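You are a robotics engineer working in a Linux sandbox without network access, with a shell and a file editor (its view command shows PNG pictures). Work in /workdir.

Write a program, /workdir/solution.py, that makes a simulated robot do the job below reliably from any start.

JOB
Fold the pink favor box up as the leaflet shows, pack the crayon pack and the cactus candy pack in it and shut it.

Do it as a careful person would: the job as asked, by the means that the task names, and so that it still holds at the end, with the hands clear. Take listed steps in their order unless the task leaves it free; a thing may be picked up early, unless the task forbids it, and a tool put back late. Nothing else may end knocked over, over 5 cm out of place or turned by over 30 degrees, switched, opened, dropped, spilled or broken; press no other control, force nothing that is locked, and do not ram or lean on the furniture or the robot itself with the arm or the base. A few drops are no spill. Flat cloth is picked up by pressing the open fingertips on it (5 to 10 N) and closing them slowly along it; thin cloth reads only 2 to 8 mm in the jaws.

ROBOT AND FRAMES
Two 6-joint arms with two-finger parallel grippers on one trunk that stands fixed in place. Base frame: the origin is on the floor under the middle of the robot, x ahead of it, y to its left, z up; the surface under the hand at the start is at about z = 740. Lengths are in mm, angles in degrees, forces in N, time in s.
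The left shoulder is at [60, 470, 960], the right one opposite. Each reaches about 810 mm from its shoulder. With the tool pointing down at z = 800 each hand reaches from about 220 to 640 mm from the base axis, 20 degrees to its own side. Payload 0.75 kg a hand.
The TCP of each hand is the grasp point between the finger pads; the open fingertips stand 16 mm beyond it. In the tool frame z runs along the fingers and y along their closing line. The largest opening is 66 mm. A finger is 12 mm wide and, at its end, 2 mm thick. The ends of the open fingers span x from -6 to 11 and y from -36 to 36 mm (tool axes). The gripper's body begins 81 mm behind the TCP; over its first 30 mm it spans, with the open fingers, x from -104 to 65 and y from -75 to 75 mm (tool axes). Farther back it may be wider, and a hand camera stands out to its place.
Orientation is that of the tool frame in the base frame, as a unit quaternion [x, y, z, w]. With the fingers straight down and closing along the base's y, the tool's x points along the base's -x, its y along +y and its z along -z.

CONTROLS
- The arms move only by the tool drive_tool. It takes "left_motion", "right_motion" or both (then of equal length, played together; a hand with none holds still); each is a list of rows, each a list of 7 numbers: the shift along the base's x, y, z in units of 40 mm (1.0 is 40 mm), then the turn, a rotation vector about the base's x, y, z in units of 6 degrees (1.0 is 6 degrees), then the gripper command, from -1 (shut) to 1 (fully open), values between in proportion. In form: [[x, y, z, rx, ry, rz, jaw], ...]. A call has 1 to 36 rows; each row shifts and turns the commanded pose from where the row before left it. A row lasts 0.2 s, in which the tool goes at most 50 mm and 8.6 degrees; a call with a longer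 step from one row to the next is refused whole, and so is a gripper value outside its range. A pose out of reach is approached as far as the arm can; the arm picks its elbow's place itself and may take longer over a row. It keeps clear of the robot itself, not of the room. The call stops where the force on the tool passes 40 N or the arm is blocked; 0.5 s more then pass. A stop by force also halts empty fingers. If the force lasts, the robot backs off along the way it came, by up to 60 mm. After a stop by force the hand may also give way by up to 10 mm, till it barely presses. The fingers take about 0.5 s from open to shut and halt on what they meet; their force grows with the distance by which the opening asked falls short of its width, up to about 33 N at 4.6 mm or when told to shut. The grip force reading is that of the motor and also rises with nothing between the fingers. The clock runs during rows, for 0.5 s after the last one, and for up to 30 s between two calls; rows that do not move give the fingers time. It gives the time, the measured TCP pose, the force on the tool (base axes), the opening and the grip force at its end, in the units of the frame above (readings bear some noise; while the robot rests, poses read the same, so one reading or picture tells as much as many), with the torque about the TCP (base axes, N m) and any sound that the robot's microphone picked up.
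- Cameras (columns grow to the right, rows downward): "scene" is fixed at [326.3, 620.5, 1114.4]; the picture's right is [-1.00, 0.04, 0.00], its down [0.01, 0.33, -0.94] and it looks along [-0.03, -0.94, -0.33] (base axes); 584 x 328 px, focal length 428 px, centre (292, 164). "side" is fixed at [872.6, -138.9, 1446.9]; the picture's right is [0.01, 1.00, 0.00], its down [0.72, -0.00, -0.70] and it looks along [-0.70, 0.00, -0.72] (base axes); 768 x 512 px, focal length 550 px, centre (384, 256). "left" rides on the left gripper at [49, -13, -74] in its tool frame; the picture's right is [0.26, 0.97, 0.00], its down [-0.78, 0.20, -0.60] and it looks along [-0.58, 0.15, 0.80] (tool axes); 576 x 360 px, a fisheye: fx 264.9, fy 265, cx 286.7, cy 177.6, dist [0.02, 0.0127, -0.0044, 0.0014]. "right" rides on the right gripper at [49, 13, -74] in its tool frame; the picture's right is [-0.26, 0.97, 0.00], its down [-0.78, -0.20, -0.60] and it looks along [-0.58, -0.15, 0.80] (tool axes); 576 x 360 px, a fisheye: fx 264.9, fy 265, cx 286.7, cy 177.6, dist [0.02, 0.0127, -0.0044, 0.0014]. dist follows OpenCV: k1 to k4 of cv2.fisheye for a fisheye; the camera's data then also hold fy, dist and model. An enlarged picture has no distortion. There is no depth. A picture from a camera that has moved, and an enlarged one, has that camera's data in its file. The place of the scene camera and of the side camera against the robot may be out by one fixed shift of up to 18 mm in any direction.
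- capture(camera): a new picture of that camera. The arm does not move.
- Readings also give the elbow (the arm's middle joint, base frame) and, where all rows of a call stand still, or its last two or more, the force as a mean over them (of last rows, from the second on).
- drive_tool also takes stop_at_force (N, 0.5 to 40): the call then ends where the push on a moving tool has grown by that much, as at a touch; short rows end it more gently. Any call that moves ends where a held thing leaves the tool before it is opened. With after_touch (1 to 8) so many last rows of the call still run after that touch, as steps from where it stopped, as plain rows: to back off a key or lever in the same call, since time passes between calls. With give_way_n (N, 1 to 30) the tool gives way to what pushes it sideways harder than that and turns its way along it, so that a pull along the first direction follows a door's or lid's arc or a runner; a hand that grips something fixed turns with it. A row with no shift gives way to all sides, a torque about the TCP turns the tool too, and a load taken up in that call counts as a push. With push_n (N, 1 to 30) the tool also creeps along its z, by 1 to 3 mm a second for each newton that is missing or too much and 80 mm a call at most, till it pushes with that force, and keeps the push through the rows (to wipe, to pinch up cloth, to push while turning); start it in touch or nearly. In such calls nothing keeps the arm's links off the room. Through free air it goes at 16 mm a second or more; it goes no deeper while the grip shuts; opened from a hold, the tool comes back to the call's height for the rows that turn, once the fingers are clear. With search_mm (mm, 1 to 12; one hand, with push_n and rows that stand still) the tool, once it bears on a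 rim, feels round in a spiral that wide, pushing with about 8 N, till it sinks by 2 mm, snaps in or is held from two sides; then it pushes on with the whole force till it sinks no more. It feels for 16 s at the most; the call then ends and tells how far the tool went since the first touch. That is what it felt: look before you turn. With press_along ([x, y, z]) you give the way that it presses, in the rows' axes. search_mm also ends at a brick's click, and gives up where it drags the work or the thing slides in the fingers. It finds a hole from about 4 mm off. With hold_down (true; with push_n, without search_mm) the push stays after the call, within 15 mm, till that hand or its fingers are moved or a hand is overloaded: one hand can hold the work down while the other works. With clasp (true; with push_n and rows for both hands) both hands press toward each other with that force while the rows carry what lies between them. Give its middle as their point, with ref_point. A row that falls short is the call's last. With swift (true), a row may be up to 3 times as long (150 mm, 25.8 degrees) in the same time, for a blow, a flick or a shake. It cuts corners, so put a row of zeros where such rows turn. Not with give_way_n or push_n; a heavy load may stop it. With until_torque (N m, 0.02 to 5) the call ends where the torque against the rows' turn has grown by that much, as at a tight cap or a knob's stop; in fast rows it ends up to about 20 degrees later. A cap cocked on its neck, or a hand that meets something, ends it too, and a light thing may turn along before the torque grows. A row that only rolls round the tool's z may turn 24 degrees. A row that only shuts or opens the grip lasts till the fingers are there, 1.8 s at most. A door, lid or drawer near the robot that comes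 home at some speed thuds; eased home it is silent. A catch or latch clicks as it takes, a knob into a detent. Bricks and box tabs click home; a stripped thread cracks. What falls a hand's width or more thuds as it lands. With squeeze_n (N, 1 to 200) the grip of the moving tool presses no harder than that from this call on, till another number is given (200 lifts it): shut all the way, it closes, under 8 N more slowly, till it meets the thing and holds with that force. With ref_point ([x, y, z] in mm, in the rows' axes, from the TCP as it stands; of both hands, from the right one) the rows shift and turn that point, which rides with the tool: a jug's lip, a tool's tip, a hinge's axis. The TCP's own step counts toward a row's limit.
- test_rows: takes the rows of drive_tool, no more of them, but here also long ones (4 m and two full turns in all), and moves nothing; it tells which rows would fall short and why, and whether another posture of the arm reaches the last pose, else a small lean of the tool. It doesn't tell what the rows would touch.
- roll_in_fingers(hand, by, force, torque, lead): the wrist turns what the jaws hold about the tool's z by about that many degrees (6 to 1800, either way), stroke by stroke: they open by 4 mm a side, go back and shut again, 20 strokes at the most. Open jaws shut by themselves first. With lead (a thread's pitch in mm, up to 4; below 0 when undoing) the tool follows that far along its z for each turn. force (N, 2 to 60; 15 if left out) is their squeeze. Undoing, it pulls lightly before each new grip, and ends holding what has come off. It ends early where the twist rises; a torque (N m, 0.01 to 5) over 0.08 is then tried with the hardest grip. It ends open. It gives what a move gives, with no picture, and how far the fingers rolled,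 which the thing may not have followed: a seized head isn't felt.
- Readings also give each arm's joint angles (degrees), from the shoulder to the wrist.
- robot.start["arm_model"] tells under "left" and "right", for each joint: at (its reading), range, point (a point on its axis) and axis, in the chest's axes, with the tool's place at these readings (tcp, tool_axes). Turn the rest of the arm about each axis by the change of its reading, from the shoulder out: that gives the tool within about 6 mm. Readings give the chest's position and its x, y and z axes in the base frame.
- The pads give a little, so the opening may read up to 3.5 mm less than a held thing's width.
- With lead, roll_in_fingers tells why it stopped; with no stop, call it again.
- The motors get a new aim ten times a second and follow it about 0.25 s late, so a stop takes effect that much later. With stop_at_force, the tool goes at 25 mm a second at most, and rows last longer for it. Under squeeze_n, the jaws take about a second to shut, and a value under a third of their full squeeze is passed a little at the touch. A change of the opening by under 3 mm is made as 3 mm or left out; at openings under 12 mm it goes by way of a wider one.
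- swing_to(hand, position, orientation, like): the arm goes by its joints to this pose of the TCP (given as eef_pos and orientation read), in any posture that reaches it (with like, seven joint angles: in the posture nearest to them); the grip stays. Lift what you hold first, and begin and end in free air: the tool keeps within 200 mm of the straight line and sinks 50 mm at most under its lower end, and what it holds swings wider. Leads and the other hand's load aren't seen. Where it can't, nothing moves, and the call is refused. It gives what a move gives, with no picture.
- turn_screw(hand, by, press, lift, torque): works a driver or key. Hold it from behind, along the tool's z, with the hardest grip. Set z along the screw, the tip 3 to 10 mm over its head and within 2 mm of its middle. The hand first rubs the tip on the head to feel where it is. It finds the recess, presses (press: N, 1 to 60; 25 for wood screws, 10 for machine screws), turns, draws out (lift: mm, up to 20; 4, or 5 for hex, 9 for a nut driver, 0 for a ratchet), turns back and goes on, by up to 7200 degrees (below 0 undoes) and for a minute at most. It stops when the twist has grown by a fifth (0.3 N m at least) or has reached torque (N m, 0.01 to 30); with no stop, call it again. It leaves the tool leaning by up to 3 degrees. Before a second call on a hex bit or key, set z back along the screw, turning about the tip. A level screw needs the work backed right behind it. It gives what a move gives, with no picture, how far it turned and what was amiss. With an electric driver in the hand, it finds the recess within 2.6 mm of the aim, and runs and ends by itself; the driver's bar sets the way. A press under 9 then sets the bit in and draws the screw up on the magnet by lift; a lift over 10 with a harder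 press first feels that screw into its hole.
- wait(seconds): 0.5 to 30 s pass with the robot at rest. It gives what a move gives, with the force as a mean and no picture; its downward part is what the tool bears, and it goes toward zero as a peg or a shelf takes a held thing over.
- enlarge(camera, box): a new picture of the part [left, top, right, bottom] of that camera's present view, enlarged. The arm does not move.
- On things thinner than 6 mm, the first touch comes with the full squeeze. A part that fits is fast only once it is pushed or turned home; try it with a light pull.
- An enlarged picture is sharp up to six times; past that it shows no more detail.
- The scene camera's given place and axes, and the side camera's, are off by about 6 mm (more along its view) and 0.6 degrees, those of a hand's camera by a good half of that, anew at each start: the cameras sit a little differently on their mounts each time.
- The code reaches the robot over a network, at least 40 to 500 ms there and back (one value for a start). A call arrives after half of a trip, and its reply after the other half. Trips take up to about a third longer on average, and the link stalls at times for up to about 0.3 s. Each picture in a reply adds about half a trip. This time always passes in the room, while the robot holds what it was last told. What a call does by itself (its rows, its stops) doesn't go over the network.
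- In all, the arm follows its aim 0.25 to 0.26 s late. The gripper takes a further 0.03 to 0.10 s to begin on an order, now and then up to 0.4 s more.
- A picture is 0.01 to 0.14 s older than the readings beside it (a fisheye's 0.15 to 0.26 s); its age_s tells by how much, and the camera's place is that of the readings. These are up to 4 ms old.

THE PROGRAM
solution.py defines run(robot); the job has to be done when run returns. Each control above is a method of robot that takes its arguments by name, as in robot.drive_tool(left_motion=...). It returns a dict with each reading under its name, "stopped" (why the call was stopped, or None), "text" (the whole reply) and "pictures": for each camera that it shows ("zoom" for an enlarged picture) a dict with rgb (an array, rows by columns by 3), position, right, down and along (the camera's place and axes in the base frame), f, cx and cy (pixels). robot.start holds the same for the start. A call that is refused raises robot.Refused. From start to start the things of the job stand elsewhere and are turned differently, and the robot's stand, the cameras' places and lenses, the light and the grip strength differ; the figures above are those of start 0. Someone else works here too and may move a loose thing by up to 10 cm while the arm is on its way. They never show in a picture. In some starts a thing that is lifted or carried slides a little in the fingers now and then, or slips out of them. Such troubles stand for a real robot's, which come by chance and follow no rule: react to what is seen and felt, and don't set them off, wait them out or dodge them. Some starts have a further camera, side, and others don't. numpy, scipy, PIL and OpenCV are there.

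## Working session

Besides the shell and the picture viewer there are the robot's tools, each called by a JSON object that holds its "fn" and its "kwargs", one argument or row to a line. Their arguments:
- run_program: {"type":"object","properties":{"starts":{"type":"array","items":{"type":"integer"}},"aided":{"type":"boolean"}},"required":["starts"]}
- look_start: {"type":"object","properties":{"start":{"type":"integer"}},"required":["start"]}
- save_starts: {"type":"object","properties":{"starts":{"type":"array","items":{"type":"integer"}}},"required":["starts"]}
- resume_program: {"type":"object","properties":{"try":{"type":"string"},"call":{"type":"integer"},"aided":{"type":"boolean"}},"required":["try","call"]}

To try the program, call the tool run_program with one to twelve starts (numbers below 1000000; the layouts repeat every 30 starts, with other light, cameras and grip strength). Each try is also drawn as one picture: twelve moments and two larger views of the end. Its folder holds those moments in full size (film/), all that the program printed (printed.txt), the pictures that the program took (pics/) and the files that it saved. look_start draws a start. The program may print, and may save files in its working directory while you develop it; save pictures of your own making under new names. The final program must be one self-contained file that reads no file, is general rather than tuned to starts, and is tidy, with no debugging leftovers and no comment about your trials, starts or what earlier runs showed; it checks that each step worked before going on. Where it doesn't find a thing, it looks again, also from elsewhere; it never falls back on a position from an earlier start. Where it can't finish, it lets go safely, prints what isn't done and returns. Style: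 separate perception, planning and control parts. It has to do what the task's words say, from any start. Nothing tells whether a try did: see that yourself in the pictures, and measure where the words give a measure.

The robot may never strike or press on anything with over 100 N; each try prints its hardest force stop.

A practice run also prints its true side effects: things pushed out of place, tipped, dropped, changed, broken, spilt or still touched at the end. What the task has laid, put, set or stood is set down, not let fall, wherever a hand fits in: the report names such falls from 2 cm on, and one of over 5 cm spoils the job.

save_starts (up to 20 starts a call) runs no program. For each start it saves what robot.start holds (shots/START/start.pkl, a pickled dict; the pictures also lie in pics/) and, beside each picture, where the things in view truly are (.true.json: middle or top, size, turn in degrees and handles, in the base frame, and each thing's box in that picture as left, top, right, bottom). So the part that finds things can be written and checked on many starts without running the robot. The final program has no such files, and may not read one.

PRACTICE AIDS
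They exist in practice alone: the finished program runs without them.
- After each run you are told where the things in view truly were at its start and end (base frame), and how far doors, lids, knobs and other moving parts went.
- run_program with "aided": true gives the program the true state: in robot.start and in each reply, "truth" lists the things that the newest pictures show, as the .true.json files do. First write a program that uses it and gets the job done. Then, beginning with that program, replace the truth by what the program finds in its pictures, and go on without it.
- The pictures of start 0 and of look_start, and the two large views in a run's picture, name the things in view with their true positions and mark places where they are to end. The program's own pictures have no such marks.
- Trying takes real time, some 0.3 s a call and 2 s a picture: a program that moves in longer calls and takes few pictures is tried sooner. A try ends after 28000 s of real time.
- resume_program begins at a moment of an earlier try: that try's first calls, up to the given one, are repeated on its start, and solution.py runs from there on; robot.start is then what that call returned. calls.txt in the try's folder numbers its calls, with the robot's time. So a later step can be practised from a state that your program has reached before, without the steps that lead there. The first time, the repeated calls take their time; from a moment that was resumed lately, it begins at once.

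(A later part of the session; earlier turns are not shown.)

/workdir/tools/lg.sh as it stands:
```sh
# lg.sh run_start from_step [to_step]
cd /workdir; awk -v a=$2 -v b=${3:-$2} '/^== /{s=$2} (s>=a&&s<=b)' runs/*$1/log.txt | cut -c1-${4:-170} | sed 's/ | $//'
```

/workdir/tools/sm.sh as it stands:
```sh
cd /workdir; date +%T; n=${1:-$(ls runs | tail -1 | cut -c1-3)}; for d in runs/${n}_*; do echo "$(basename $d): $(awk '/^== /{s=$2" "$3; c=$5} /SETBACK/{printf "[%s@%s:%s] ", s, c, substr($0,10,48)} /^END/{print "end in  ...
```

{"fn": "run_program", "kwargs": {
  "starts": [0,1,2,3,4,5,6,7],
  "aided": true
}}

```text
start 0: the program ran to its end; ended at 594 s after 311 calls; force stops 0; side effects: none; picture: runs/061_start0/film.png
truly, at the start (base frame, mm): pink favor box middle [247.0, -71.0, 741.0], turned -92.0 degrees; crayon pack middle [419.0, 97.0, 749.0], turned 40.0 degrees; pink favor box inside top [251.0, -72.0, 743.0], turned -92.0 degrees; cactus candy pack middle [391.0, -376.0, 750.0], turned -105.0 degrees; pink favor box left back ear middle [333.0, 36.0, 741.0], turned to 0.0 degrees (shut 90.0, open 0.0); pink favor box left lid wing middle [417.0, 20.0, 741.0], turned to 0.0 degrees (shut 90.0, open 0.0); pink favor box back wall middle [331.0, -74.0, 741.0], turned to -0.0 degrees (shut 90.0, open 0.0); pink favor box lid middle [413.0, -77.0, 741.0], turned to -0.0 degrees (shut 90.0, open 0.0); pink favor box left outer wall middle [250.0, 45.0, 741.0], turned to -0.0 degrees (shut 90.0, open 0.0); pink favor box left wall top middle [251.0, 75.0, 741.0], turned to 0.0 degrees (shut 90.0, open 0.0); pink favor box left inner wall middle [252.0, 106.0, 741.0], turned to 0.0 degrees (shut 90.0, open 0.0); pink favor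 box tuck flap middle [492.0, -79.0, 741.0], turned to -0.0 degrees (shut 90.0, open 0.0); pink favor box right lid wing middle [411.0, -174.0, 741.0], turned to 0.0 degrees (shut 90.0, open 0.0); pink favor box right back ear middle [326.0, -184.0, 741.0], turned to 0.0 degrees (shut 90.0, open 0.0); pink favor box left front ear middle [168.0, 41.0, 741.0], turned to -0.0 degrees (shut 90.0, open 0.0); pink favor box front wall middle [163.0, -69.0, 741.0], turned to 0.0 degrees (shut 90.0, open 0.0)
truly, at the end (base frame, mm): pink favor box middle [384.0, -1.0, 741.0], turned -81.0 degrees; crayon pack middle [382.0, 30.0, 752.0], turned 8.0 degrees; pink favor box inside top [388.0, 0.0, 743.0], turned -81.0 degrees; cactus candy pack middle [386.0, -31.0, 753.0], turned 8.0 degrees; pink favor box right wall top middle [397.0, -85.0, 797.0], turned to 79.6 degrees (shut 90.0, open 0.0); pink favor box left wall top middle [371.0, 83.0, 797.0], turned to 80.8 degrees (shut 90.0, open 0.0); pink favor box right front ear middle [365.0, -90.0, 768.0], turned to 89.5 degrees (shut 90.0, open 0.0); pink favor box right outer wall middle [397.0, -88.0, 769.0], turned to 89.6 degrees (shut 90.0, open 0.0); pink favor box left outer wall middle [371.0, 87.0, 769.0], turned to 89.6 degrees (shut 90.0, open 0.0); pink favor box left back ear middle [402.0, 88.0, 767.0], turned to 89.5 degrees (shut 90.0, open 0.0); pink favor box right inner wall middle [396.0, -81.0, 771.0], turned to 99.5 degrees (shut 90.0, open 0.0); pink favor box left inner wall middle [372.0, 80.0, 771.0], turned to 98.3 degrees (shut 90.0, open 0.0); pink favor box right lid wing middle [395.0, -73.0, 775.0], turned to 103.0 degrees (shut 90.0, open 0.0); pink favor box left lid wing middle [373.0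, 71.0, 775.0], turned to 103.3 degrees (shut 90.0, open 0.0); pink favor box left front ear middle [339.0, 78.0, 768.0], turned to 89.5 degrees (shut 90.0, open 0.0); pink favor box right back ear middle [427.0, -80.0, 767.0], turned to 89.5 degrees (shut 90.0, open 0.0)
truly, parts that move: pink favor box left back ear turns from 90 (shut) to 0 (open) degrees: 0 at the start, 0 to 172 on the way, 89.5 at the end; pink favor box left lid wing turns from 90 (shut) to 0 (open) degrees: 0 at the start, 0 to 172 on the way, 103.3 at the end; pink favor box back wall turns from 90 (shut) to 0 (open) degrees: -0 at the start, -0 to 95.3 on the way, 91.3 at the end; pink favor box lid turns from 90 (shut) to 0 (open) degrees: -0 at the start, -1.4 to 91.1 on the way, 91.1 at the end; pink favor box left outer wall turns from 90 (shut) to 0 (open) degrees: -0 at the start, -0 to 90.7 on the way, 89.6 at the end; pink favor box left wall top turns from 90 (shut) to 0 (open) degrees: 0 at the start, 0 to 87.8 on the way, 80.8 at the end; pink favor box left inner wall turns from 90 (shut) to 0 (open) degrees: 0 at the start, 0 to 111 on the way, 98.3 at the end; pink favor box tuck flap turns from 90 (shut) to 0 (open) degrees: -0 at the start, -0 to 116.5 on the way, 88.4 at the end

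start 1: the program ran to its end; ended at 382 s after 188 calls; force stops 3, the hardest at 48 N; side effects: none; picture: runs/061_start1/film.png
truly, at the start (base frame, mm): pink favor box middle [344.0, 13.0, 741.0], turned -87.0 degrees; crayon pack middle [562.0, 202.0, 749.0], turned 3.0 degrees; pink favor box inside top [348.0, 13.0, 743.0], turned -87.0 degrees; cactus candy pack middle [380.0, -244.0, 750.0], turned 105.0 degrees; pink favor box right inner wall middle [352.0, -164.0, 741.0], turned to 0.0 degrees (shut 90.0, open 0.0); pink favor box right wall top middle [351.0, -134.0, 741.0], turned to 0.0 degrees (shut 90.0, open 0.0); pink favor box right outer wall middle [349.0, -103.0, 741.0], turned to -0.0 degrees (shut 90.0, open 0.0); pink favor box right back ear middle [432.0, -93.0, 741.0], turned to 0.0 degrees (shut 90.0, open 0.0); pink favor box left outer wall middle [339.0, 128.0, 741.0], turned to -0.0 degrees (shut 90.0, open 0.0); pink favor box left wall top middle [337.0, 159.0, 741.0], turned to 0.0 degrees (shut 90.0, open 0.0); pink favor box left back ear middle [422.0, 126.0, 741.0], turned to 0.0 degrees (shut 90.0, open 0.0); pink favor box left front ear middle [256.0, 118.0, 741.0], turned to -0.0 degrees (shut 90.0, open 0.0); pink favor box left inner wall middle [336.0, 190.0, 741.0], turned to 0.0 degrees (shut 90.0, open 0.0); pink favor box right front ear middle [267.0, -101.0, 741.0], turned to -0.0 degrees (shut 90.0, open 0.0); pink favor box front wall middle [261.0, 9.0, 741.0], turned to 0.0 degrees (shut 90.0, open 0.0); pink favor box back wall middle [428.0, 16.0, 741.0], turned to -0.0 degrees (shut 90.0, open 0.0)
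truly, at the end (base frame, mm): pink favor box middle [375.0, -10.0, 741.0], turned -95.0 degrees; crayon pack middle [498.0, 383.0, 749.0], turned 30.0 degrees; pink favor box inside top [379.0, -11.0, 743.0], turned -95.0 degrees; cactus candy pack middle [491.0, -389.0, 750.0], turned 150.0 degrees; pink favor box front wall middle [313.0, -5.0, 768.0], turned to 78.2 degrees (shut 90.0, open 0.0); pink favor box right front ear middle [292.0, -110.0, 765.0], turned to -28.3 degrees (shut 90.0, open 0.0); pink favor box left front ear middle [345.0, 77.0, 772.0], turned to 92.2 degrees (shut 90.0, open 0.0); pink favor box back wall middle [454.0, -17.0, 757.0], turned to 33.8 degrees (shut 90.0, open 0.0); pink favor box left outer wall middle [386.0, 105.0, 742.0], turned to 0.1 degrees (shut 90.0, open 0.0); pink favor box right outer wall middle [365.0, -126.0, 742.0], turned to 0.0 degrees (shut 90.0, open 0.0); pink favor box right wall top middle [362.0, -157.0, 742.0], turned to 0.1 degrees (shut 90.0, open 0.0); pink favor box left back ear middle [447.0, 68.0, 777.0], turned to 91.3 degrees (shut 90.0, open 0.0); pink favor box right inner wall middle [359.0, -187.0, 742.0], turned to -0.0 degrees (shut 90.0, open 0.0); pink favor box left wall top middle [388.0, 136.0, 742.0], turned to 0.1 degrees (shut 90.0, open 0.0); pink favor box right back ear middle [443.0, -127.0, 756.0], turned to 0.0 degrees (shut 90.0, open 0.0); pink favor box left inner wall middle [391.0, 166.0, 742.0], turned to -0.0 degrees (shut 90.0, open 0.0)
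truly, parts that move: pink favor box right inner wall turns from 90 (shut) to 0 (open) degrees: 0 at the start, 0 to 0 on the way, -0 at the end; pink favor box right wall top turns from 90 (shut) to 0 (open) degrees: 0 at the start, 0 to 0.1 on the way, 0.1 at the end; pink favor box right outer wall turns from 90 (shut) to 0 (open) degrees: -0 at the start, -0 to 5.8 on the way, 0 at the end; pink favor box right back ear turns from 90 (shut) to 0 (open) degrees: 0 at the start, 0 to 0 on the way, 0 at the end; pink favor box left outer wall turns from 90 (shut) to 0 (open) degrees: -0 at the start, -0 to 2.8 on the way, 0.1 at the end; pink favor box left wall top turns from 90 (shut) to 0 (open) degrees: 0 at the start, 0 to 0.2 on the way, 0.1 at the end; pink favor box left back ear turns from 90 (shut) to 0 (open) degrees: 0 at the start, 0 to 172 on the way, 91.3 at the end; pink favor box left front ear turns from 90 (shut) to 0 (open) degrees: -0 at the start, -61.9 to 172 on the way, 92.2 at the end
6 fold_ears stopped in row 10 (left hand): the force on the tool passed 
6 fold_ears stopped in row 9 (left hand): the force on the tool passed i
7 fold_ears stopped in row 9 (right hand): the force on the tool passed

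start 2: the program ran to its end; ended at 312 s after 191 calls; force stops 3, the hardest at 40 N; side effects: favor box is still touched; favor box front is still touched; picture: runs/061_start2/film.png
truly, at the start (base frame, mm): pink favor box middle [374.0, -34.0, 741.0], turned -56.0 degrees; crayon pack middle [342.0, 319.0, 749.0], turned 99.0 degrees; pink favor box inside top [377.0, -32.0, 743.0], turned -56.0 degrees; cactus candy pack middle [313.0, -283.0, 750.0], turned 107.0 degrees; pink favor box left back ear middle [382.0, 103.0, 741.0], turned to 0.0 degrees (shut 90.0, open 0.0); pink favor box right front ear middle [367.0, -171.0, 741.0], turned to -0.0 degrees (shut 90.0, open 0.0); pink favor box left lid wing middle [459.0, 140.0, 741.0], turned to 0.0 degrees (shut 90.0, open 0.0); pink favor box right outer wall middle [439.0, -131.0, 741.0], turned to -0.0 degrees (shut 90.0, open 0.0); pink favor box right wall top middle [456.0, -156.0, 741.0], turned to 0.0 degrees (shut 90.0, open 0.0); pink favor box right inner wall middle [473.0, -181.0, 741.0], turned to 0.0 degrees (shut 90.0, open 0.0); pink favor box left outer wall middle [310.0, 62.0, 741.0], turned to -0.0 degrees (shut 90.0, open 0.0); pink favor box back wall middle [444.0, 13.0, 741.0], turned to -0.0 degrees (shut 90.0, open 0.0); pink favor box left wall top middle [292.0, 88.0, 741.0], turned to 0.0 degrees (shut 90.0, open 0.0); pink favor box front wall middle [305.0, -81.0, 741.0], turned to 0.0 degrees (shut 90.0, open 0.0); pink favor box lid middle [512.0, 58.0, 741.0], turned to -0.0 degrees (shut 90.0, open 0.0); pink favor box left inner wall middle [275.0, 113.0, 741.0], turned to 0.0 degrees (shut 90.0, open 0.0)
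truly, at the end (base frame, mm): pink favor box middle [382.0, 2.0, 741.0], turned -95.0 degrees; crayon pack middle [505.0, 389.0, 749.0], turned 30.0 degrees; pink favor box inside top [386.0, 2.0, 743.0], turned -95.0 degrees; cactus candy pack middle [507.0, -381.0, 750.0], turned 150.0 degrees; pink favor box front wall middle [349.0, 5.0, 757.0], turned to 146.1 degrees (shut 90.0, open 0.0); pink favor box right outer wall middle [373.0, -113.0, 742.0], turned to 0.1 degrees (shut 90.0, open 0.0); pink favor box back wall middle [460.0, -4.0, 760.0], turned to 40.8 degrees (shut 90.0, open 0.0); pink favor box right back ear middle [450.0, -113.0, 759.0], turned to 0.0 degrees (shut 90.0, open 0.0); pink favor box right front ear middle [333.0, -101.0, 765.0], turned to -26.7 degrees (shut 90.0, open 0.0); pink favor box left front ear middle [350.0, 112.0, 765.0], turned to -26.7 degrees (shut 90.0, open 0.0); pink favor box left outer wall middle [392.0, 118.0, 742.0], turned to 0.3 degrees (shut 90.0, open 0.0); pink favor box right wall top middle [371.0, -144.0, 742.0], turned to 0.1 degrees (shut 90.0, open 0.0); pink favor box left back ear middle [467.0, 106.0, 759.0], turned to 0.1 degrees (shut 90.0, open 0.0); pink favor box left wall top middle [394.0, 149.0, 742.0], turned to 0.2 degrees (shut 90.0, open 0.0); pink favor box right inner wall middle [368.0, -174.0, 742.0], turned to -0.0 degrees (shut 90.0, open 0.0); pink favor box right lid wing middle [511.0, -104.0, 819.0], turned to 19.4 degrees (shut 90.0, open 0.0)
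truly, parts that move: pink favor box left back ear turns from 90 (shut) to 0 (open) degrees: 0 at the start, 0 to 0.1 on the way, 0.1 at the end; pink favor box right front ear turns from 90 (shut) to 0 (open) degrees: -0 at the start, -26.7 to -0 on the way, -26.7 at the end; pink favor box left lid wing turns from 90 (shut) to 0 (open) degrees: 0 at the start, 0 to 0.2 on the way, 0.1 at the end; pink favor box right outer wall turns from 90 (shut) to 0 (open) degrees: -0 at the start, -0 to 5.2 on the way, 0.1 at the end; pink favor box right wall top turns from 90 (shut) to 0 (open) degrees: 0 at the start, 0 to 0.1 on the way, 0.1 at the end; pink favor box right inner wall turns from 90 (shut) to 0 (open) degrees: 0 at the start, 0 to 0 on the way, -0 at the end; pink favor box left outer wall turns from 90 (shut) to 0 (open) degrees: -0 at the start, -0 to 4.8 on the way, 0.3 at the end; pink favor box back wall turns from 90 (shut) to 0 (open) degrees: -0 at the start, -0 to 96 on the way, 40.8 at the end
5 fold_front stopped in row 12 (left hand): the force on the tool passed 
5 fold_front stopped in row 12 (left hand): the force on the tool passed 
5 fold_front stopped in row 12 (left hand): the force on the tool passed

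start 3: the program ran to its end; ended at 760 s after 377 calls; force stops 2, the hardest at 62 N; side effects: none; picture: runs/061_start3/film.png
truly, at the start (base frame, mm): pink favor box middle [248.0, -17.0, 741.0], turned -118.0 degrees; crayon pack middle [398.0, 281.0, 749.0], turned -63.0 degrees; pink favor box inside top [252.0, -19.0, 743.0], turned -118.0 degrees; cactus candy pack middle [372.0, -267.0, 750.0], turned -132.0 degrees; pink favor box left wall top middle [317.0, 113.0, 741.0], turned to 0.0 degrees (shut 90.0, open 0.0); pink favor box left outer wall middle [303.0, 85.0, 741.0], turned to -0.0 degrees (shut 90.0, open 0.0); pink favor box left inner wall middle [331.0, 139.0, 741.0], turned to 0.0 degrees (shut 90.0, open 0.0); pink favor box left back ear middle [373.0, 41.0, 741.0], turned to 0.0 degrees (shut 90.0, open 0.0); pink favor box left front ear middle [227.0, 119.0, 741.0], turned to -0.0 degrees (shut 90.0, open 0.0); pink favor box left lid wing middle [442.0, -10.0, 741.0], turned to 0.0 degrees (shut 90.0, open 0.0); pink favor box back wall middle [322.0, -57.0, 741.0], turned to -0.0 degrees (shut 90.0, open 0.0); pink favor box front wall middle [174.0, 22.0, 741.0], turned to 0.0 degrees (shut 90.0, open 0.0); pink favor box lid middle [395.0, -95.0, 741.0], turned to -0.0 degrees (shut 90.0, open 0.0); pink favor box right lid wing middle [350.0, -182.0, 741.0], turned to 0.0 degrees (shut 90.0, open 0.0); pink favor box right back ear middle [270.0, -153.0, 741.0], turned to 0.0 degrees (shut 90.0, open 0.0); pink favor box right outer wall middle [194.0, -119.0, 741.0], turned to -0.0 degrees (shut 90.0, open 0.0)
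truly, at the end (base frame, mm): pink favor box middle [390.0, -4.0, 741.0], turned -81.0 degrees; crayon pack middle [390.0, 27.0, 752.0], turned 8.0 degrees; pink favor box inside top [394.0, -4.0, 743.0], turned -81.0 degrees; cactus candy pack middle [400.0, -32.0, 753.0], turned -173.0 degrees; pink favor box left wall top middle [377.0, 80.0, 797.0], turned to 89.5 degrees (shut 90.0, open 0.0); pink favor box right wall top middle [403.0, -88.0, 797.0], turned to 88.8 degrees (shut 90.0, open 0.0); pink favor box left outer wall middle [376.0, 83.0, 769.0], turned to 89.5 degrees (shut 90.0, open 0.0); pink favor box left back ear middle [408.0, 85.0, 767.0], turned to 89.5 degrees (shut 90.0, open 0.0); pink favor box left inner wall middle [377.0, 76.0, 770.0], turned to 89.8 degrees (shut 90.0, open 0.0); pink favor box right outer wall middle [403.0, -92.0, 769.0], turned to 89.5 degrees (shut 90.0, open 0.0); pink favor box left lid wing middle [379.0, 67.0, 775.0], turned to 103.3 degrees (shut 90.0, open 0.0); pink favor box left front ear middle [345.0, 75.0, 768.0], turned to 89.5 degrees (shut 90.0, open 0.0); pink favor box right inner wall middle [402.0, -85.0, 770.0], turned to 90.4 degrees (shut 90.0, open 0.0); pink favor box right lid wing middle [401.0, -76.0, 775.0], turned to 103.0 degrees (shut 90.0, open 0.0); pink favor box right back ear middle [434.0, -83.0, 767.0], turned to 89.5 degrees (shut 90.0, open 0.0); pink favor box lid middle [390.0, -4.0, 794.0], turned to 91.1 degrees (shut 90.0, open 0.0)
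truly, parts that move: pink favor box left wall top turns from 90 (shut) to 0 (open) degrees: 0 at the start, 0 to 98.4 on the way, 89.5 at the end; pink favor box left outer wall turns from 90 (shut) to 0 (open) degrees: -0 at the start, -0 to 90.6 on the way, 89.5 at the end; pink favor box left inner wall turns from 90 (shut) to 0 (open) degrees: 0 at the start, 0 to 109.5 on the way, 89.8 at the end; pink favor box left back ear turns from 90 (shut) to 0 (open) degrees: 0 at the start, 0 to 172 on the way, 89.5 at the end; pink favor box left front ear turns from 90 (shut) to 0 (open) degrees: -0 at the start, -59.2 to 172 on the way, 89.5 at the end; pink favor box left lid wing turns from 90 (shut) to 0 (open) degrees: 0 at the start, 0 to 172 on the way, 103.3 at the end; pink favor box back wall turns from 90 (shut) to 0 (open) degrees: -0 at the start, -0 to 92.7 on the way, 91.3 at the end; pink favor box front wall turns from 90 (shut) to 0 (open) degrees: 0 at the start, 0 to 155.1 on the way, 89.1 at the end
5 fold_front stopped in row 10 (right hand): the force on the tool passed
6 fold_ears stopped in row 9 (left hand): the force on the tool passed i

start 4: the program ran to its end; ended at 559 s after 292 calls; force stops 0; side effects: none; picture: runs/061_start4/film.png
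truly, at the start (base frame, mm): pink favor box middle [334.0, -37.0, 741.0], turned -116.0 degrees; crayon pack middle [536.0, 320.0, 749.0], turned -110.0 degrees; pink favor box inside top [337.0, -38.0, 743.0], turned -116.0 degrees; cactus candy pack middle [477.0, -335.0, 750.0], turned 61.0 degrees; pink favor box left front ear middle [306.0, 98.0, 741.0], turned to -0.0 degrees (shut 90.0, open 0.0); pink favor box left wall top middle [397.0, 96.0, 741.0], turned to 0.0 degrees (shut 90.0, open 0.0); pink favor box left inner wall middle [410.0, 123.0, 741.0], turned to 0.0 degrees (shut 90.0, open 0.0); pink favor box right back ear middle [361.0, -171.0, 741.0], turned to 0.0 degrees (shut 90.0, open 0.0); pink favor box right outer wall middle [283.0, -141.0, 741.0], turned to -0.0 degrees (shut 90.0, open 0.0); pink favor box left outer wall middle [384.0, 68.0, 741.0], turned to -0.0 degrees (shut 90.0, open 0.0); pink favor box right wall top middle [270.0, -169.0, 741.0], turned to 0.0 degrees (shut 90.0, open 0.0); pink favor box right inner wall middle [257.0, -196.0, 741.0], turned to 0.0 degrees (shut 90.0, open 0.0); pink favor box back wall middle [409.0, -73.0, 741.0], turned to -0.0 degrees (shut 90.0, open 0.0); pink favor box right lid wing middle [443.0, -197.0, 741.0], turned to 0.0 degrees (shut 90.0, open 0.0); pink favor box right front ear middle [212.0, -100.0, 741.0], turned to -0.0 degrees (shut 90.0, open 0.0); pink favor box front wall middle [258.0, -1.0, 741.0], turned to 0.0 degrees (shut 90.0, open 0.0)
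truly, at the end (base frame, mm): pink favor box middle [380.0, 6.0, 741.0], turned -88.0 degrees; crayon pack middle [485.0, 364.0, 749.0], turned -153.0 degrees; pink favor box inside top [384.0, 6.0, 743.0], turned -88.0 degrees; cactus candy pack middle [504.0, -384.0, 750.0], turned -31.0 degrees; pink favor box left outer wall middle [378.0, 94.0, 769.0], turned to 89.6 degrees (shut 90.0, open 0.0); pink favor box left wall top middle [378.0, 91.0, 797.0], turned to 78.3 degrees (shut 90.0, open 0.0); pink favor box left front ear middle [346.0, 90.0, 768.0], turned to 89.5 degrees (shut 90.0, open 0.0); pink favor box left inner wall middle [378.0, 87.0, 771.0], turned to 100.8 degrees (shut 90.0, open 0.0); pink favor box left back ear middle [410.0, 92.0, 768.0], turned to 89.5 degrees (shut 90.0, open 0.0); pink favor box right lid wing middle [440.0, -89.0, 853.0], turned to 9.6 degrees (shut 90.0, open 0.0); pink favor box right wall top middle [383.0, -80.0, 797.0], turned to 89.8 degrees (shut 90.0, open 0.0); pink favor box left lid wing middle [436.0, 105.0, 853.0], turned to 0.1 degrees (shut 90.0, open 0.0); pink favor box right outer wall middle [383.0, -83.0, 769.0], turned to 89.5 degrees (shut 90.0, open 0.0); pink favor box right front ear middle [351.0, -81.0, 768.0], turned to 89.5 degrees (shut 90.0, open 0.0); pink favor box right inner wall middle [383.0, -76.0, 770.0], turned to 89.4 degrees (shut 90.0, open 0.0); pink favor box right back ear middle [415.0, -78.0, 768.0], turned to 89.5 degrees (shut 90.0, open 0.0)
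truly, parts that move: pink favor box left front ear turns from 90 (shut) to 0 (open) degrees: -0 at the start, -54.7 to 172 on the way, 89.5 at the end; pink favor box left wall top turns from 90 (shut) to 0 (open) degrees: 0 at the start, 0 to 80.5 on the way, 78.3 at the end; pink favor box left inner wall turns from 90 (shut) to 0 (open) degrees: 0 at the start, 0 to 110.6 on the way, 100.8 at the end; pink favor box right back ear turns from 90 (shut) to 0 (open) degrees: 0 at the start, 0 to 172 on the way, 89.5 at the end; pink favor box right outer wall turns from 90 (shut) to 0 (open) degrees: -0 at the start, -0 to 90.8 on the way, 89.5 at the end; pink favor box left outer wall turns from 90 (shut) to 0 (open) degrees: -0 at the start, -0 to 92.5 on the way, 89.6 at the end; pink favor box right wall top turns from 90 (shut) to 0 (open) degrees: 0 at the start, 0 to 98.6 on the way, 89.8 at the end; pink favor box right inner wall turns from 90 (shut) to 0 (open) degrees: 0 at the start, 0 to 109.9 on the way, 89.4 at the end
9 seat_side the tabs have not clicked
9 seat_side the tabs have not clicked
12 pack the crayon pack is not in the fingers

start 5: the program ran to its end; ended at 579 s after 324 calls; force stops 2, the hardest at 46 N; side effects: none; picture: runs/061_start5/film.png
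truly, at the start (base frame, mm): pink favor box middle [315.0, -23.0, 741.0], turned -70.0 degrees; crayon pack middle [329.0, 336.0, 749.0], turned 74.0 degrees; pink favor box inside top [319.0, -21.0, 743.0], turned -70.0 degrees; cactus candy pack middle [297.0, -321.0, 750.0], turned 70.0 degrees; pink favor box right outer wall middle [355.0, -132.0, 741.0], turned to -0.0 degrees (shut 90.0, open 0.0); pink favor box right wall top middle [366.0, -161.0, 741.0], turned to 0.0 degrees (shut 90.0, open 0.0); pink favor box right front ear middle [275.0, -154.0, 741.0], turned to -0.0 degrees (shut 90.0, open 0.0); pink favor box right inner wall middle [376.0, -189.0, 741.0], turned to 0.0 degrees (shut 90.0, open 0.0); pink favor box right back ear middle [430.0, -97.0, 741.0], turned to 0.0 degrees (shut 90.0, open 0.0); pink favor box front wall middle [236.0, -51.0, 741.0], turned to 0.0 degrees (shut 90.0, open 0.0); pink favor box back wall middle [394.0, 6.0, 741.0], turned to -0.0 degrees (shut 90.0, open 0.0); pink favor box left back ear middle [355.0, 109.0, 741.0], turned to 0.0 degrees (shut 90.0, open 0.0); pink favor box left outer wall middle [275.0, 86.0, 741.0], turned to -0.0 degrees (shut 90.0, open 0.0); pink favor box left wall top middle [265.0, 115.0, 741.0], turned to 0.0 degrees (shut 90.0, open 0.0); pink favor box left inner wall middle [254.0, 144.0, 741.0], turned to 0.0 degrees (shut 90.0, open 0.0); pink favor box right lid wing middle [506.0, -56.0, 741.0], turned to 0.0 degrees (shut 90.0, open 0.0)
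truly, at the end (base frame, mm): pink favor box middle [376.0, 7.0, 741.0], turned -95.0 degrees; crayon pack middle [381.0, 40.0, 752.0], turned -4.0 degrees; pink favor box inside top [380.0, 6.0, 743.0], turned -95.0 degrees; cactus candy pack middle [471.0, -341.0, 750.0], turned -26.0 degrees; pink favor box right outer wall middle [369.0, -82.0, 769.0], turned to 89.5 degrees (shut 90.0, open 0.0); pink favor box right wall top middle [369.0, -78.0, 797.0], turned to 89.7 degrees (shut 90.0, open 0.0); pink favor box right front ear middle [337.0, -76.0, 768.0], turned to 89.5 degrees (shut 90.0, open 0.0); pink favor box right inner wall middle [370.0, -75.0, 770.0], turned to 89.5 degrees (shut 90.0, open 0.0); pink favor box right back ear middle [401.0, -81.0, 768.0], turned to 89.6 degrees (shut 90.0, open 0.0); pink favor box left lid wing middle [443.0, 98.0, 853.0], turned to 0.1 degrees (shut 90.0, open 0.0); pink favor box right lid wing middle [425.0, -95.0, 853.0], turned to 5.2 degrees (shut 90.0, open 0.0); pink favor box left wall top middle [383.0, 91.0, 797.0], turned to 87.6 degrees (shut 90.0, open 0.0); pink favor box left outer wall middle [383.0, 95.0, 769.0], turned to 89.5 degrees (shut 90.0, open 0.0); pink favor box left front ear middle [351.0, 94.0, 768.0], turned to 89.5 degrees (shut 90.0, open 0.0); pink favor box left inner wall middle [383.0, 88.0, 770.0], turned to 91.6 degrees (shut 90.0, open 0.0); pink favor box left back ear middle [415.0, 89.0, 768.0], turned to 89.5 degrees (shut 90.0, open 0.0)
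truly, parts that move: pink favor box right outer wall turns from 90 (shut) to 0 (open) degrees: -0 at the start, -0 to 90.8 on the way, 89.5 at the end; pink favor box right wall top turns from 90 (shut) to 0 (open) degrees: 0 at the start, 0 to 98 on the way, 89.7 at the end; pink favor box right front ear turns from 90 (shut) to 0 (open) degrees: -0 at the start, -61.4 to 172 on the way, 89.5 at the end; pink favor box right inner wall turns from 90 (shut) to 0 (open) degrees: 0 at the start, 0 to 110.3 on the way, 89.5 at the end; pink favor box right back ear turns from 90 (shut) to 0 (open) degrees: 0 at the start, 0 to 172 on the way, 89.6 at the end; pink favor box front wall turns from 90 (shut) to 0 (open) degrees: 0 at the start, 0 to 155.7 on the way, 89.3 at the end; pink favor box back wall turns from 90 (shut) to 0 (open) degrees: -0 at the start, -0 to 96 on the way, 89.4 at the end; pink favor box left back ear turns from 90 (shut) to 0 (open) degrees: 0 at the start, 0 to 172 on the way, 89.5 at the end
6 fold_ears stopped in row 10 (left hand): the force on the tool passed 
6 fold_ears stopped in row 9 (left hand): the force on the tool passed i
13 pack the candy pack is not in the fingers

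start 6: the program ran to its end; ended at 93 s after 63 calls; force stops 0; side effects: none; picture: runs/061_start6/film.png
truly, at the start (base frame, mm): pink favor box middle [281.0, -145.0, 741.0], turned -76.0 degrees; crayon pack middle [309.0, 192.0, 749.0], turned 128.0 degrees; pink favor box inside top [285.0, -144.0, 743.0], turned -76.0 degrees; cactus candy pack middle [394.0, -356.0, 750.0], turned -167.0 degrees; pink favor box left outer wall middle [254.0, -32.0, 741.0], turned to -0.0 degrees (shut 90.0, open 0.0); pink favor box left wall top middle [246.0, -2.0, 741.0], turned to 0.0 degrees (shut 90.0, open 0.0); pink favor box left back ear middle [335.0, -19.0, 741.0], turned to 0.0 degrees (shut 90.0, open 0.0); pink favor box left inner wall middle [239.0, 27.0, 741.0], turned to 0.0 degrees (shut 90.0, open 0.0); pink favor box left front ear middle [175.0, -58.0, 741.0], turned to -0.0 degrees (shut 90.0, open 0.0); pink favor box left lid wing middle [421.0, -11.0, 741.0], turned to 0.0 degrees (shut 90.0, open 0.0); pink favor box back wall middle [363.0, -125.0, 741.0], turned to -0.0 degrees (shut 90.0, open 0.0); pink favor box right inner wall middle [323.0, -317.0, 741.0], turned to 0.0 degrees (shut 90.0, open 0.0); pink favor box right wall top middle [316.0, -288.0, 741.0], turned to 0.0 degrees (shut 90.0, open 0.0); pink favor box right outer wall middle [309.0, -258.0, 741.0], turned to -0.0 degrees (shut 90.0, open 0.0); pink favor box front wall middle [200.0, -165.0, 741.0], turned to 0.0 degrees (shut 90.0, open 0.0); pink favor box lid middle [443.0, -105.0, 741.0], turned to -0.0 degrees (shut 90.0, open 0.0)
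truly, at the end (base frame, mm): pink favor box middle [281.0, -145.0, 741.0], turned -76.0 degrees; crayon pack middle [244.0, 252.0, 749.0], turned 128.0 degrees; pink favor box inside top [285.0, -144.0, 743.0], turned -76.0 degrees; cactus candy pack middle [394.0, -356.0, 750.0], turned -167.0 degrees; pink favor box right inner wall middle [323.0, -317.0, 741.0], turned to 0.0 degrees (shut 90.0, open 0.0); pink favor box right wall top middle [316.0, -288.0, 741.0], turned to 0.0 degrees (shut 90.0, open 0.0); pink favor box right outer wall middle [309.0, -258.0, 741.0], turned to -0.0 degrees (shut 90.0, open 0.0); pink favor box right back ear middle [388.0, -232.0, 741.0], turned to 0.0 degrees (shut 90.0, open 0.0); pink favor box right front ear middle [227.0, -271.0, 741.0], turned to -0.0 degrees (shut 90.0, open 0.0); pink favor box right lid wing middle [467.0, -199.0, 741.0], turned to 0.0 degrees (shut 90.0, open 0.0); pink favor box back wall middle [363.0, -125.0, 741.0], turned to -0.0 degrees (shut 90.0, open 0.0); pink favor box front wall middle [200.0, -165.0, 741.0], turned to 0.0 degrees (shut 90.0, open 0.0); pink favor box lid middle [443.0, -105.0, 741.0], turned to -0.0 degrees (shut 90.0, open 0.0); pink favor box left lid wing middle [421.0, -11.0, 741.0], turned to 0.0 degrees (shut 90.0, open 0.0); pink favor box left back ear middle [335.0, -19.0, 741.0], turned to 0.0 degrees (shut 90.0, open 0.0); pink favor box left inner wall middle [239.0, 27.0, 741.0], turned to 0.0 degrees (shut 90.0, open 0.0)
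truly, parts that move: pink favor box left outer wall turns from 90 (shut) to 0 (open) degrees: -0 at the start, -0 to -0 on the way, -0 at the end; pink favor box left wall top turns from 90 (shut) to 0 (open) degrees: 0 at the start, 0 to 0 on the way, 0 at the end; pink favor box left back ear turns from 90 (shut) to 0 (open) degrees: 0 at the start, 0 to 0 on the way, 0 at the end; pink favor box left inner wall turns from 90 (shut) to 0 (open) degrees: 0 at the start, 0 to 0 on the way, 0 at the end; pink favor box left front ear turns from 90 (shut) to 0 (open) degrees: -0 at the start, -0 to -0 on the way, -0 at the end; pink favor box left lid wing turns from 90 (shut) to 0 (open) degrees: 0 at the start, 0 to 0 on the way, 0 at the end; pink favor box back wall turns from 90 (shut) to 0 (open) degrees: -0 at the start, -0 to -0 on the way, -0 at the end; pink favor box right inner wall turns from 90 (shut) to 0 (open) degrees: 0 at the start, 0 to 0 on the way, 0 at the end
1 make_room the crayon pack is not to be seen
1 make_room the crayon pack is not to be seen
1 make_room the crayon pack is not to be seen

start 7: the program ran to its end; ended at 105 s after 71 calls; force stops 0; side effects: none; picture: runs/061_start7/film.png
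truly, at the start (base frame, mm): pink favor box middle [261.0, -60.0, 741.0], turned -64.0 degrees; crayon pack middle [303.0, 301.0, 749.0], turned 75.0 degrees; pink favor box inside top [264.0, -59.0, 743.0], turned -64.0 degrees; cactus candy pack middle [294.0, -336.0, 750.0], turned 73.0 degrees; pink favor box left back ear middle [287.0, 74.0, 741.0], turned to 0.0 degrees (shut 90.0, open 0.0); pink favor box right inner wall middle [338.0, -220.0, 741.0], turned to 0.0 degrees (shut 90.0, open 0.0); pink favor box right wall top middle [325.0, -193.0, 741.0], turned to 0.0 degrees (shut 90.0, open 0.0); pink favor box left outer wall middle [210.0, 44.0, 741.0], turned to -0.0 degrees (shut 90.0, open 0.0); pink favor box left wall top middle [197.0, 72.0, 741.0], turned to 0.0 degrees (shut 90.0, open 0.0); pink favor box left lid wing middle [369.0, 100.0, 741.0], turned to 0.0 degrees (shut 90.0, open 0.0); pink favor box right outer wall middle [311.0, -165.0, 741.0], turned to -0.0 degrees (shut 90.0, open 0.0); pink favor box back wall middle [336.0, -24.0, 741.0], turned to -0.0 degrees (shut 90.0, open 0.0); pink favor box left inner wall middle [183.0, 99.0, 741.0], turned to 0.0 degrees (shut 90.0, open 0.0); pink favor box right front ear middle [234.0, -195.0, 741.0], turned to -0.0 degrees (shut 90.0, open 0.0); pink favor box right back ear middle [383.0, -123.0, 741.0], turned to 0.0 degrees (shut 90.0, open 0.0); pink favor box lid middle [410.0, 12.0, 741.0], turned to -0.0 degrees (shut 90.0, open 0.0)
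truly, at the end (base frame, mm): pink favor box middle [261.0, -60.0, 741.0], turned -64.0 degrees; crayon pack middle [504.0, 386.0, 749.0], turned 30.0 degrees; pink favor box inside top [264.0, -59.0, 743.0], turned -64.0 degrees; cactus candy pack middle [219.0, -276.0, 750.0], turned 76.0 degrees; pink favor box left lid wing middle [369.0, 100.0, 741.0], turned to 0.0 degrees (shut 90.0, open 0.0); pink favor box left back ear middle [287.0, 74.0, 741.0], turned to 0.0 degrees (shut 90.0, open 0.0); pink favor box lid middle [410.0, 12.0, 741.0], turned to -0.0 degrees (shut 90.0, open 0.0); pink favor box left wall top middle [197.0, 72.0, 741.0], turned to 0.0 degrees (shut 90.0, open 0.0); pink favor box left inner wall middle [183.0, 99.0, 741.0], turned to 0.0 degrees (shut 90.0, open 0.0); pink favor box left outer wall middle [210.0, 44.0, 741.0], turned to -0.0 degrees (shut 90.0, open 0.0); pink favor box back wall middle [336.0, -24.0, 741.0], turned to -0.0 degrees (shut 90.0, open 0.0); pink favor box tuck flap middle [481.0, 47.0, 741.0], turned to -0.0 degrees (shut 90.0, open 0.0); pink favor box right back ear middle [383.0, -123.0, 741.0], turned to 0.0 degrees (shut 90.0, open 0.0); pink favor box right inner wall middle [338.0, -220.0, 741.0], turned to 0.0 degrees (shut 90.0, open 0.0); pink favor box right wall top middle [325.0, -193.0, 741.0], turned to 0.0 degrees (shut 90.0, open 0.0); pink favor box left front ear middle [138.0, 2.0, 741.0], turned to -0.0 degrees (shut 90.0, open 0.0)
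truly, parts that move: pink favor box left back ear turns from 90 (shut) to 0 (open) degrees: 0 at the start, 0 to 0 on the way, 0 at the end; pink favor box right inner wall turns from 90 (shut) to 0 (open) degrees: 0 at the start, 0 to 0 on the way, 0 at the end; pink favor box right wall top turns from 90 (shut) to 0 (open) degrees: 0 at the start, 0 to 0 on the way, 0 at the end; pink favor box left outer wall turns from 90 (shut) to 0 (open) degrees: -0 at the start, -0 to -0 on the way, -0 at the end; pink favor box left wall top turns from 90 (shut) to 0 (open) degrees: 0 at the start, 0 to 0 on the way, 0 at the end; pink favor box left lid wing turns from 90 (shut) to 0 (open) degrees: 0 at the start, 0 to 0 on the way, 0 at the end; pink favor box right outer wall turns from 90 (shut) to 0 (open) degrees: -0 at the start, -0 to -0 on the way, -0 at the end; pink favor box back wall turns from 90 (shut) to 0 (open) degrees: -0 at the start, -0 to -0 on the way, -0 at the end
1 make_room the candy pack is not to be seen
1 make_room the candy pack is not to be seen
1 make_room the candy pack is not to be seen
```

```bash
cd /workdir; bash tools/sm.sh
```

```text
20:50:47
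061_start0: end in 15 shut_lid t=593 real=781
061_start1: [6 fold_ears@120: stopped in row 10 (left hand): the force on the] [6 fold_ears@137: stopped in row 9 (left hand): the force on the ] [7 fold_ears@178: stopped in row 9 (right hand): the force on the] end in 7 fold_ears t=382 real=434
061_start2: [5 fold_front@96: stopped in row 12 (left hand): the force on the] [5 fold_front@127: stopped in row 12 (left hand): the force on the] [5 fold_front@166: stopped in row 12 (left hand): the force on the] end in 5 fold_front t=312 real=390
061_start3: [5 fold_front@90: stopped in row 10 (right hand): the force on th] [6 fold_ears@153: stopped in row 9 (left hand): the force on the ] end in 15 shut_lid t=758 real=961
061_start4: [9 seat_side@209: the tabs have not clicked] [9 seat_side@218: the tabs have not clicked] [12 pack@281: the crayon pack is not in the fingers] end in 12 pack t=557 real=702
061_start5: [6 fold_ears@126: stopped in row 10 (left hand): the force on the] [6 fold_ears@143: stopped in row 9 (left hand): the force on the ] [13 pack@313: the candy pack is not in the fingers] end in 13 pack t=578 real=726
061_start6: [1 make_room@22: the crayon pack is not to be seen] [1 make_room@42: the crayon pack is not to be seen] [1 make_room@55: the crayon pack is not to be seen] end in 1 make_room t=92 real=116
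061_start7: [1 make_room@22: the candy pack is not to be seen] [1 make_room@50: the candy pack is not to be seen] [1 make_room@63: the candy pack is not to be seen] end in 1 make_room t=105 real=131
```

```bash
cd /workdir; bash tools/lg.sh 061_start1 5 6 130 | sed -n '9,34p'; echo; bash tools/lg.sh 061_start2 5 5 130| sed -n '12,24p'; for s in 0 3 4 5; do echo $s; grep -h -A1 "fold_front+19" runs/061_start$s/log.txt | cut -c1-130; done
```

```text
#99 slide+30 l 47,116,59 e-2,0,-1 r 48,118,59 e1,1,-1
  LOOK102 1581/0.97 d 1,0,0 0,0,0 box 5,5,0
#103 fold_front+13 l -67,57,85 e0,-3,9 r 20,80,73 e0,0,3
#104 fold_front+15 l -84,28,42 e1,2,-4 r 28,61,38 e0,1,-2
  LOOK107 1191/0.96 d 1,1,0 0,0,0 box 5,5,0
#109 fold_front+15 l -85,27,42 e0,1,-4 r 28,59,38 e0,-1,-2
#111 fold_front+16 l -83,26,11 e0,0,-1 r 29,44,12 e1,0,0
#112 fold_front+17 r 29,44,7 e1,0,1
#113 fold_front+18 l -59,23,33 e-13,-3,-3 | F=45
#115 fold_front+19 l 0,23,22 e-2,-3,9 | F=156 lfe=-62 rfe=-62 box=369,-6,-2
#116 fold_front+20 l -55,56,83 e-2,0,0 | F=90 lfe=-31 rfe=-31
#117 fold_front+22 l -60,129,97 e0,1,2 r -12,150,91 e-2,0,1
  LOOK120 1772/0.98 d -6,-1,0 3,-1,0 box 5,5,0 F=91~1(90) lfe=-31~1(-31) rfe=-29~1(-31)
== 6 fold_ears call 120 t=220 real=280
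#121 fold_ears+13 l -16,189,115 e0,-1,0 r -7,194,113 e-3,3,-2
#122 fold_ears+14 l -76,128,82 e-1,0,0 r -11,43,89 e-1,1,-1
  LOOK125 1579/0.98 d 0,0,0 0,1,0 box 5,5,0
#127 fold_ears+14 l -73,127,82 e1,0,0 r -9,43,88 e2,1,-2
#128 hold_floor+2 r -21,14,10 e1,2,0 | F=87
#129 hold_floor+3 r -23,13,2 e-1,1,-3 | F=85 box=367,-7,-2
  !! {'stopped': 'stopped in row 10 (left hand): the force on the tool passed its limit at 48 N (the readings are from after the s
#130 fold_ears+17 l -75,120,44 e0,0,0 w0.2 | F=80 lfe=-33 box=369,-10,-3
  SETBACK stopped in row 10 (left hand): the force on the tool passed its limit at 48 N (the reading
#132 back_off+9 l -15,186,119 e0,-3,4 | lfe=-32
#134 back_off+9 r -3,189,123 e1,-2,8
  LOOK137 2301/0.98 d -4,4,0 3,-5,0 box 5,4,0 F=81~1(79) B=40~1(41) rw=19~1(19)

#112 fold_front+15 l -85,27,46 e0,1,1 r 26,61,39 e-2,1,-1
  LOOK115 1467/0.98 d 2,3,0 0,-1,0 box -3,-5,0
#116 fold_front+15 l -85,26,46 e0,0,0 r 28,59,39 e0,-1,-1
#118 fold_front+16 l -82,22,15 e1,-4,3 r 29,44,13 e1,0,1
#119 fold_front+17 r 28,44,6 e0,0,0
#120 fold_front+18 l -56,21,31 e-11,-5,-4 | F=48
  !! {'stopped': 'stopped in row 12 (left hand): the force on the tool passed its limit at 40 N (the readings are from after the s
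#121 fold_front+19 l -4,21,30 e0,0,0 w33.2 | F=142 lfe=-17 rfe=-17 box=384,-1,-3
  SETBACK stopped in row 12 (left hand): the force on the tool passed its limit at 40 N (the reading
#123 back_off+9 l -8,189,124 e2,-1,9 | F=74 lfe=-4 rfe=-4 box=403,1,-13
#124 back_off+9 r -10,185,123 e0,-5,8 | box=400,1,-14
  LOOK127 1891/0.96 d -69,-15,0 23,2,1 box -2,-6,0 F=74~1(73) B=42~1(42) rw=21~1(19)
== 5 fold_front call 127 t=210 real=281
0
#108 fold_front+19 l -3,22,27 e-5,-5,14 F-14,13,20 | F=144 lfe=-22 rfe=-22 box=375,-2,-3
#109 fold_front+20 l -54,57,84 e-2,0,0 | F=84 lfe=-9 rfe=-9
3
#116 fold_front+19 l -9,23,31 e0,0,0 | F=139 lfe=-10 rfe=-10 box=370,3,0
  SETBACK stopped in row 10 (right hand): the force on the tool passed its limit at 40 N (the readin
--
#148 fold_front+19 l 1,20,24 e0,-6,11 | F=155 lfe=-59 rfe=-59 box=375,1,-3
#149 fold_front+20 l -54,55,83 e-1,-2,-1 | F=90 lfe=-29 rfe=-29
4
#113 fold_front+19 l 1,23,21 e-1,-3,8 | F=154 lfe=-55 rfe=-55 box=384,-1,-2
#114 fold_front+20 l -54,59,83 e-1,3,0 | F=89 lfe=-25 rfe=-25
5
#121 fold_front+19 l -3,20,21 e-5,-6,8 | F=156 lfe=-61 rfe=-61 box=373,3,0
#122 fold_front+20 l -55,59,81 e-3,2,-2 | F=90 lfe=-30 rfe=-30
```

```bash
cd /workdir; for s in 0 3 4 5; do echo $s; grep -h -E "roll_side\+1[2-6]|seat_side\+2|heard" runs/061_start$s/log.txt | cut -c1-120; done; bash tools/lg.sh 061_start4 12 13 130;  bash tools/lg.sh 061_start5 12 13 130; bash tools/lg.sh 061_start6 1 1 130 | head -12
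```

```text
0
#188 roll_side+12 l 3,100,55 e2,2,7 | lfe=97 lbe=95 lo=91 lt=74 li=24
#189 roll_side+14 l -1,77,14 e-1,-1,4 | F=84 lfe=90 lbe=91 lo=89 lt=88 li=66
#190 roll_side+15 l 0,86,12 e0,1,2 w8.5 | lo=90 lt=69 li=111 box=374,-2,-4
#191 roll_side+16 l -1,86,3 e-1,1,-1 w9.4 | lt=76 li=105
  !! {'heard': 'click, click'}
#198 seat_side+2 l -9,84,59 e1,1,1 F8,-7,21 | lt=81 li=98
#228 roll_side+12 r 2,98,54 e1,0,6 | rfe=98 ro=91 rt=91 ri=9
#229 roll_side+14 r -1,76,13 e-1,-3,4 | rfe=91 rbe=91 rt=98 ri=58
#230 roll_side+15 r 1,83,13 e1,-2,3 w8.5 | rbe=90 rt=70 ri=110
  !! {'heard': 'click, click'}
#231 roll_side+16 r -2,83,4 e-2,-2,0 w9.5 | rfe=90 rt=80 ri=101
#238 seat_side+2 r -10,86,58 e0,3,0 F0,2,24 | F=89
3
#248 roll_side+12 l 4,97,53 e3,-1,5 | lbe=95 lo=91 lt=84 li=11
#249 roll_side+14 l 3,75,15 e3,-3,5 | F=87 lbe=92 lt=98 li=53
#250 roll_side+15 l 3,85,15 e3,0,5 w8.4 | lfe=90 lbe=90 lt=71 li=110 box=380,-1,-6
  !! {'heard': 'click, click'}
#251 roll_side+16 l 1,85,4 e1,0,0 w9.5 | lt=80 li=100
#259 seat_side+2 l -5,86,58 e5,2,0 | lt=90 li=90
#295 roll_side+12 r 3,97,53 e3,-1,4 | rfe=97 ro=91 rt=91 ri=9
#296 roll_side+14 r 0,74,13 e1,-4,3 | rfe=92 rbe=93 rt=98 ri=55
#297 roll_side+15 r 1,83,13 e1,-2,3 w8.6 | rfe=90 rbe=90 rt=70 ri=110
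  !! {'heard': 'click, click'}
#298 roll_side+16 r 0,83,6 e0,-2,2 w9.5 | rt=80 ri=101
#305 seat_side+2 r -12,84,57 e-2,1,-1 | rt=88 ri=91
4
#201 roll_side+12 l 3,97,56 e2,-1,8 | lfe=105 lbe=109 lo=92 lt=76 li=12
#202 roll_side+14 l -1,77,13 e-1,-1,3 | lfe=89 lbe=89 lo=88 lt=78 li=82
#203 roll_side+15 l -2,82,13 e-2,-3,3 w8.5 | F=83 lo=90 lt=70 li=111
#204 roll_side+16 l -4,83,3 e-4,-2,-1 w9.5 | lt=72 li=108
#212 seat_side+2 l -11,84,57 e-2,1,-1 F3,-1,22 | li=106
#221 seat_side+2 l -11,84,57 e-1,1,-1 F5,-4,24 | lt=78 li=102
  !! {'heard': 'click, click'}
#230 seat_side+2 l -11,84,57 e-1,1,-1 F7,-10,24 | lt=80 li=99
#266 roll_side+12 r 1,99,53 e1,1,5 | rfe=100 ro=91 rt=91 ri=9
#267 roll_side+14 r 0,75,15 e0,-4,5 | B=88 rfe=93 rbe=93 rt=99 ri=54
#268 roll_side+15 r 1,85,15 e1,0,5 w8.5 | rfe=90 rbe=90 rt=70 ri=110
  !! {'heard': 'click, click'}
#269 roll_side+16 r -1,85,4 e-1,0,0 w9.5 | rt=80 ri=100
#277 seat_side+2 r -11,84,58 e-2,1,0 F5,-5,27 | F=89 rt=90 ri=91
5
#236 roll_side+12 l 4,97,57 e4,-1,8 | lbe=95 lo=91 lt=79 li=15
#237 roll_side+14 l 0,74,15 e1,-5,5 | F=86 lbe=90 lt=98 li=57
#238 roll_side+15 l 1,82,14 e1,-3,4 w8.4 | lfe=90 lt=71 li=109
  !! {'heard': 'click, click'}
#239 roll_side+16 l -2,82,4 e-2,-3,0 w9.5 | lt=80 li=101
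#247 seat_side+2 l -11,84,58 e-1,1,0 F1,0,23 | lt=88 li=92
#280 roll_side+12 r 3,96,53 e2,-2,5 | rfe=101 ro=91 rt=91 ri=10
#281 roll_side+14 r 0,74,16 e0,-4,6 | rfe=90 rbe=90 ro=89 rt=98 ri=54
#282 roll_side+15 r 0,84,16 e0,-1,6 w8.7 | ro=90 rt=70 ri=110
  !! {'heard': 'click, click'}
#283 roll_side+16 r -2,84,4 e-2,-1,0 w9.8 | rt=80 ri=101
#291 seat_side+2 r -12,82,58 e-2,-1,0 F3,-7,32 | rt=90 ri=90
== 12 pack call 281 t=538 real=684
#282 pick+23 l 136,373,109 e-2,0,0
#285 pick+23 l 132,373,36 e0,0,-1
#287 pick+28 l 133,374,6 e-1,0,-1 w45.6 | cra=501,386,749,-150,0
  !! {'stopped': 'stopped in row 6 (left hand): the held thing left the tool; the commanded pose is now the measured one'}
#289 pack+5 l -10,187,31 e5,-3,9 | cra=485,364,749,-153,0
  LOOK292 973/0.99 d 0,0,0 0,0,0 box -7,1,0 lt=91~3(78) li=90~3(101)
  SETBACK the crayon pack is not in the fingers
END t=557 real=702 
== 12 pack call 295 t=532 real=680
#296 pick+23 l 99,387,111 e0,-3,2
#299 pick+23 l 100,391,36 e-1,1,-1
#301 pick+28 l 103,394,7 e1,2,0 w45.6 | cra=498,390,749,31,0
#302 pack+5 l -15,189,25 e0,-1,3 w45.6 | cra=370,193,768,-3,1
  LOOK305 959/0.99 d -1,0,1 0,0,0 box 0,-2,0
#307 pack+8 l 4,29,79 e1,0,1 w45.6 | cra=383,34,820,-3,0
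#308 pack+10 l 4,31,10 e1,2,1 w45.6 | cra=382,36,752,-2,0
#309 pack+11 l -11,30,96 e-1,1,-4 | box=376,7,-5 cra=381,40,752,-4,0
  LOOK312 1282/1.00 d 3,-4,0 8,4,0 box 0,-2,0
#313 pack+14 l -26,189,116 e-1,1,1
== 13 pack call 313 t=562 real=710
#314 pick+23 r 152,375,110 e-2,-3,1
#317 pick+23 r 156,381,37 e0,2,0
#319 pick+28 r 161,381,9 e2,1,2 w49.6
  !! {'stopped': 'stopped in row 8 (right hand): the held thing left the tool; the commanded pose is now the measured one'}
#321 pack+5 r -12,189,26 e3,-1,4 | cac=471,-341,750,-26,0
  LOOK324 993/0.99 d 0,-1,0 1,1,0 box 0,-2,0
  SETBACK the candy pack is not in the fingers
END t=578 real=726 
== 1 make_room call 22 t=23 real=37
#23 pick+23 l 92,337,110 e-2,0,3
#26 pick+23 l 100,329,37 e-2,1,0 | cra=244,252,749,128,0
#28 pick+23 l 96,343,106 e-2,0,-1
#30 search+4 l 164,423,239 e-1,1,-1
#32 search+4 l 268,478,239 e-3,0,-1
#34 search+4 l 131,532,244 e1,-1,4
#36 search+4 l 192,283,240 e0,1,0
  SETBACK the crayon pack is not to be seen
#38 back_off+9 l 92,174,110 e-2,2,-5
#39 back_off+9 r 2,196,116 e-3,-1,1
  LOOK42 2656/0.99 d -2,-2,2 0,-1,-1 box -4,-5,-1
```

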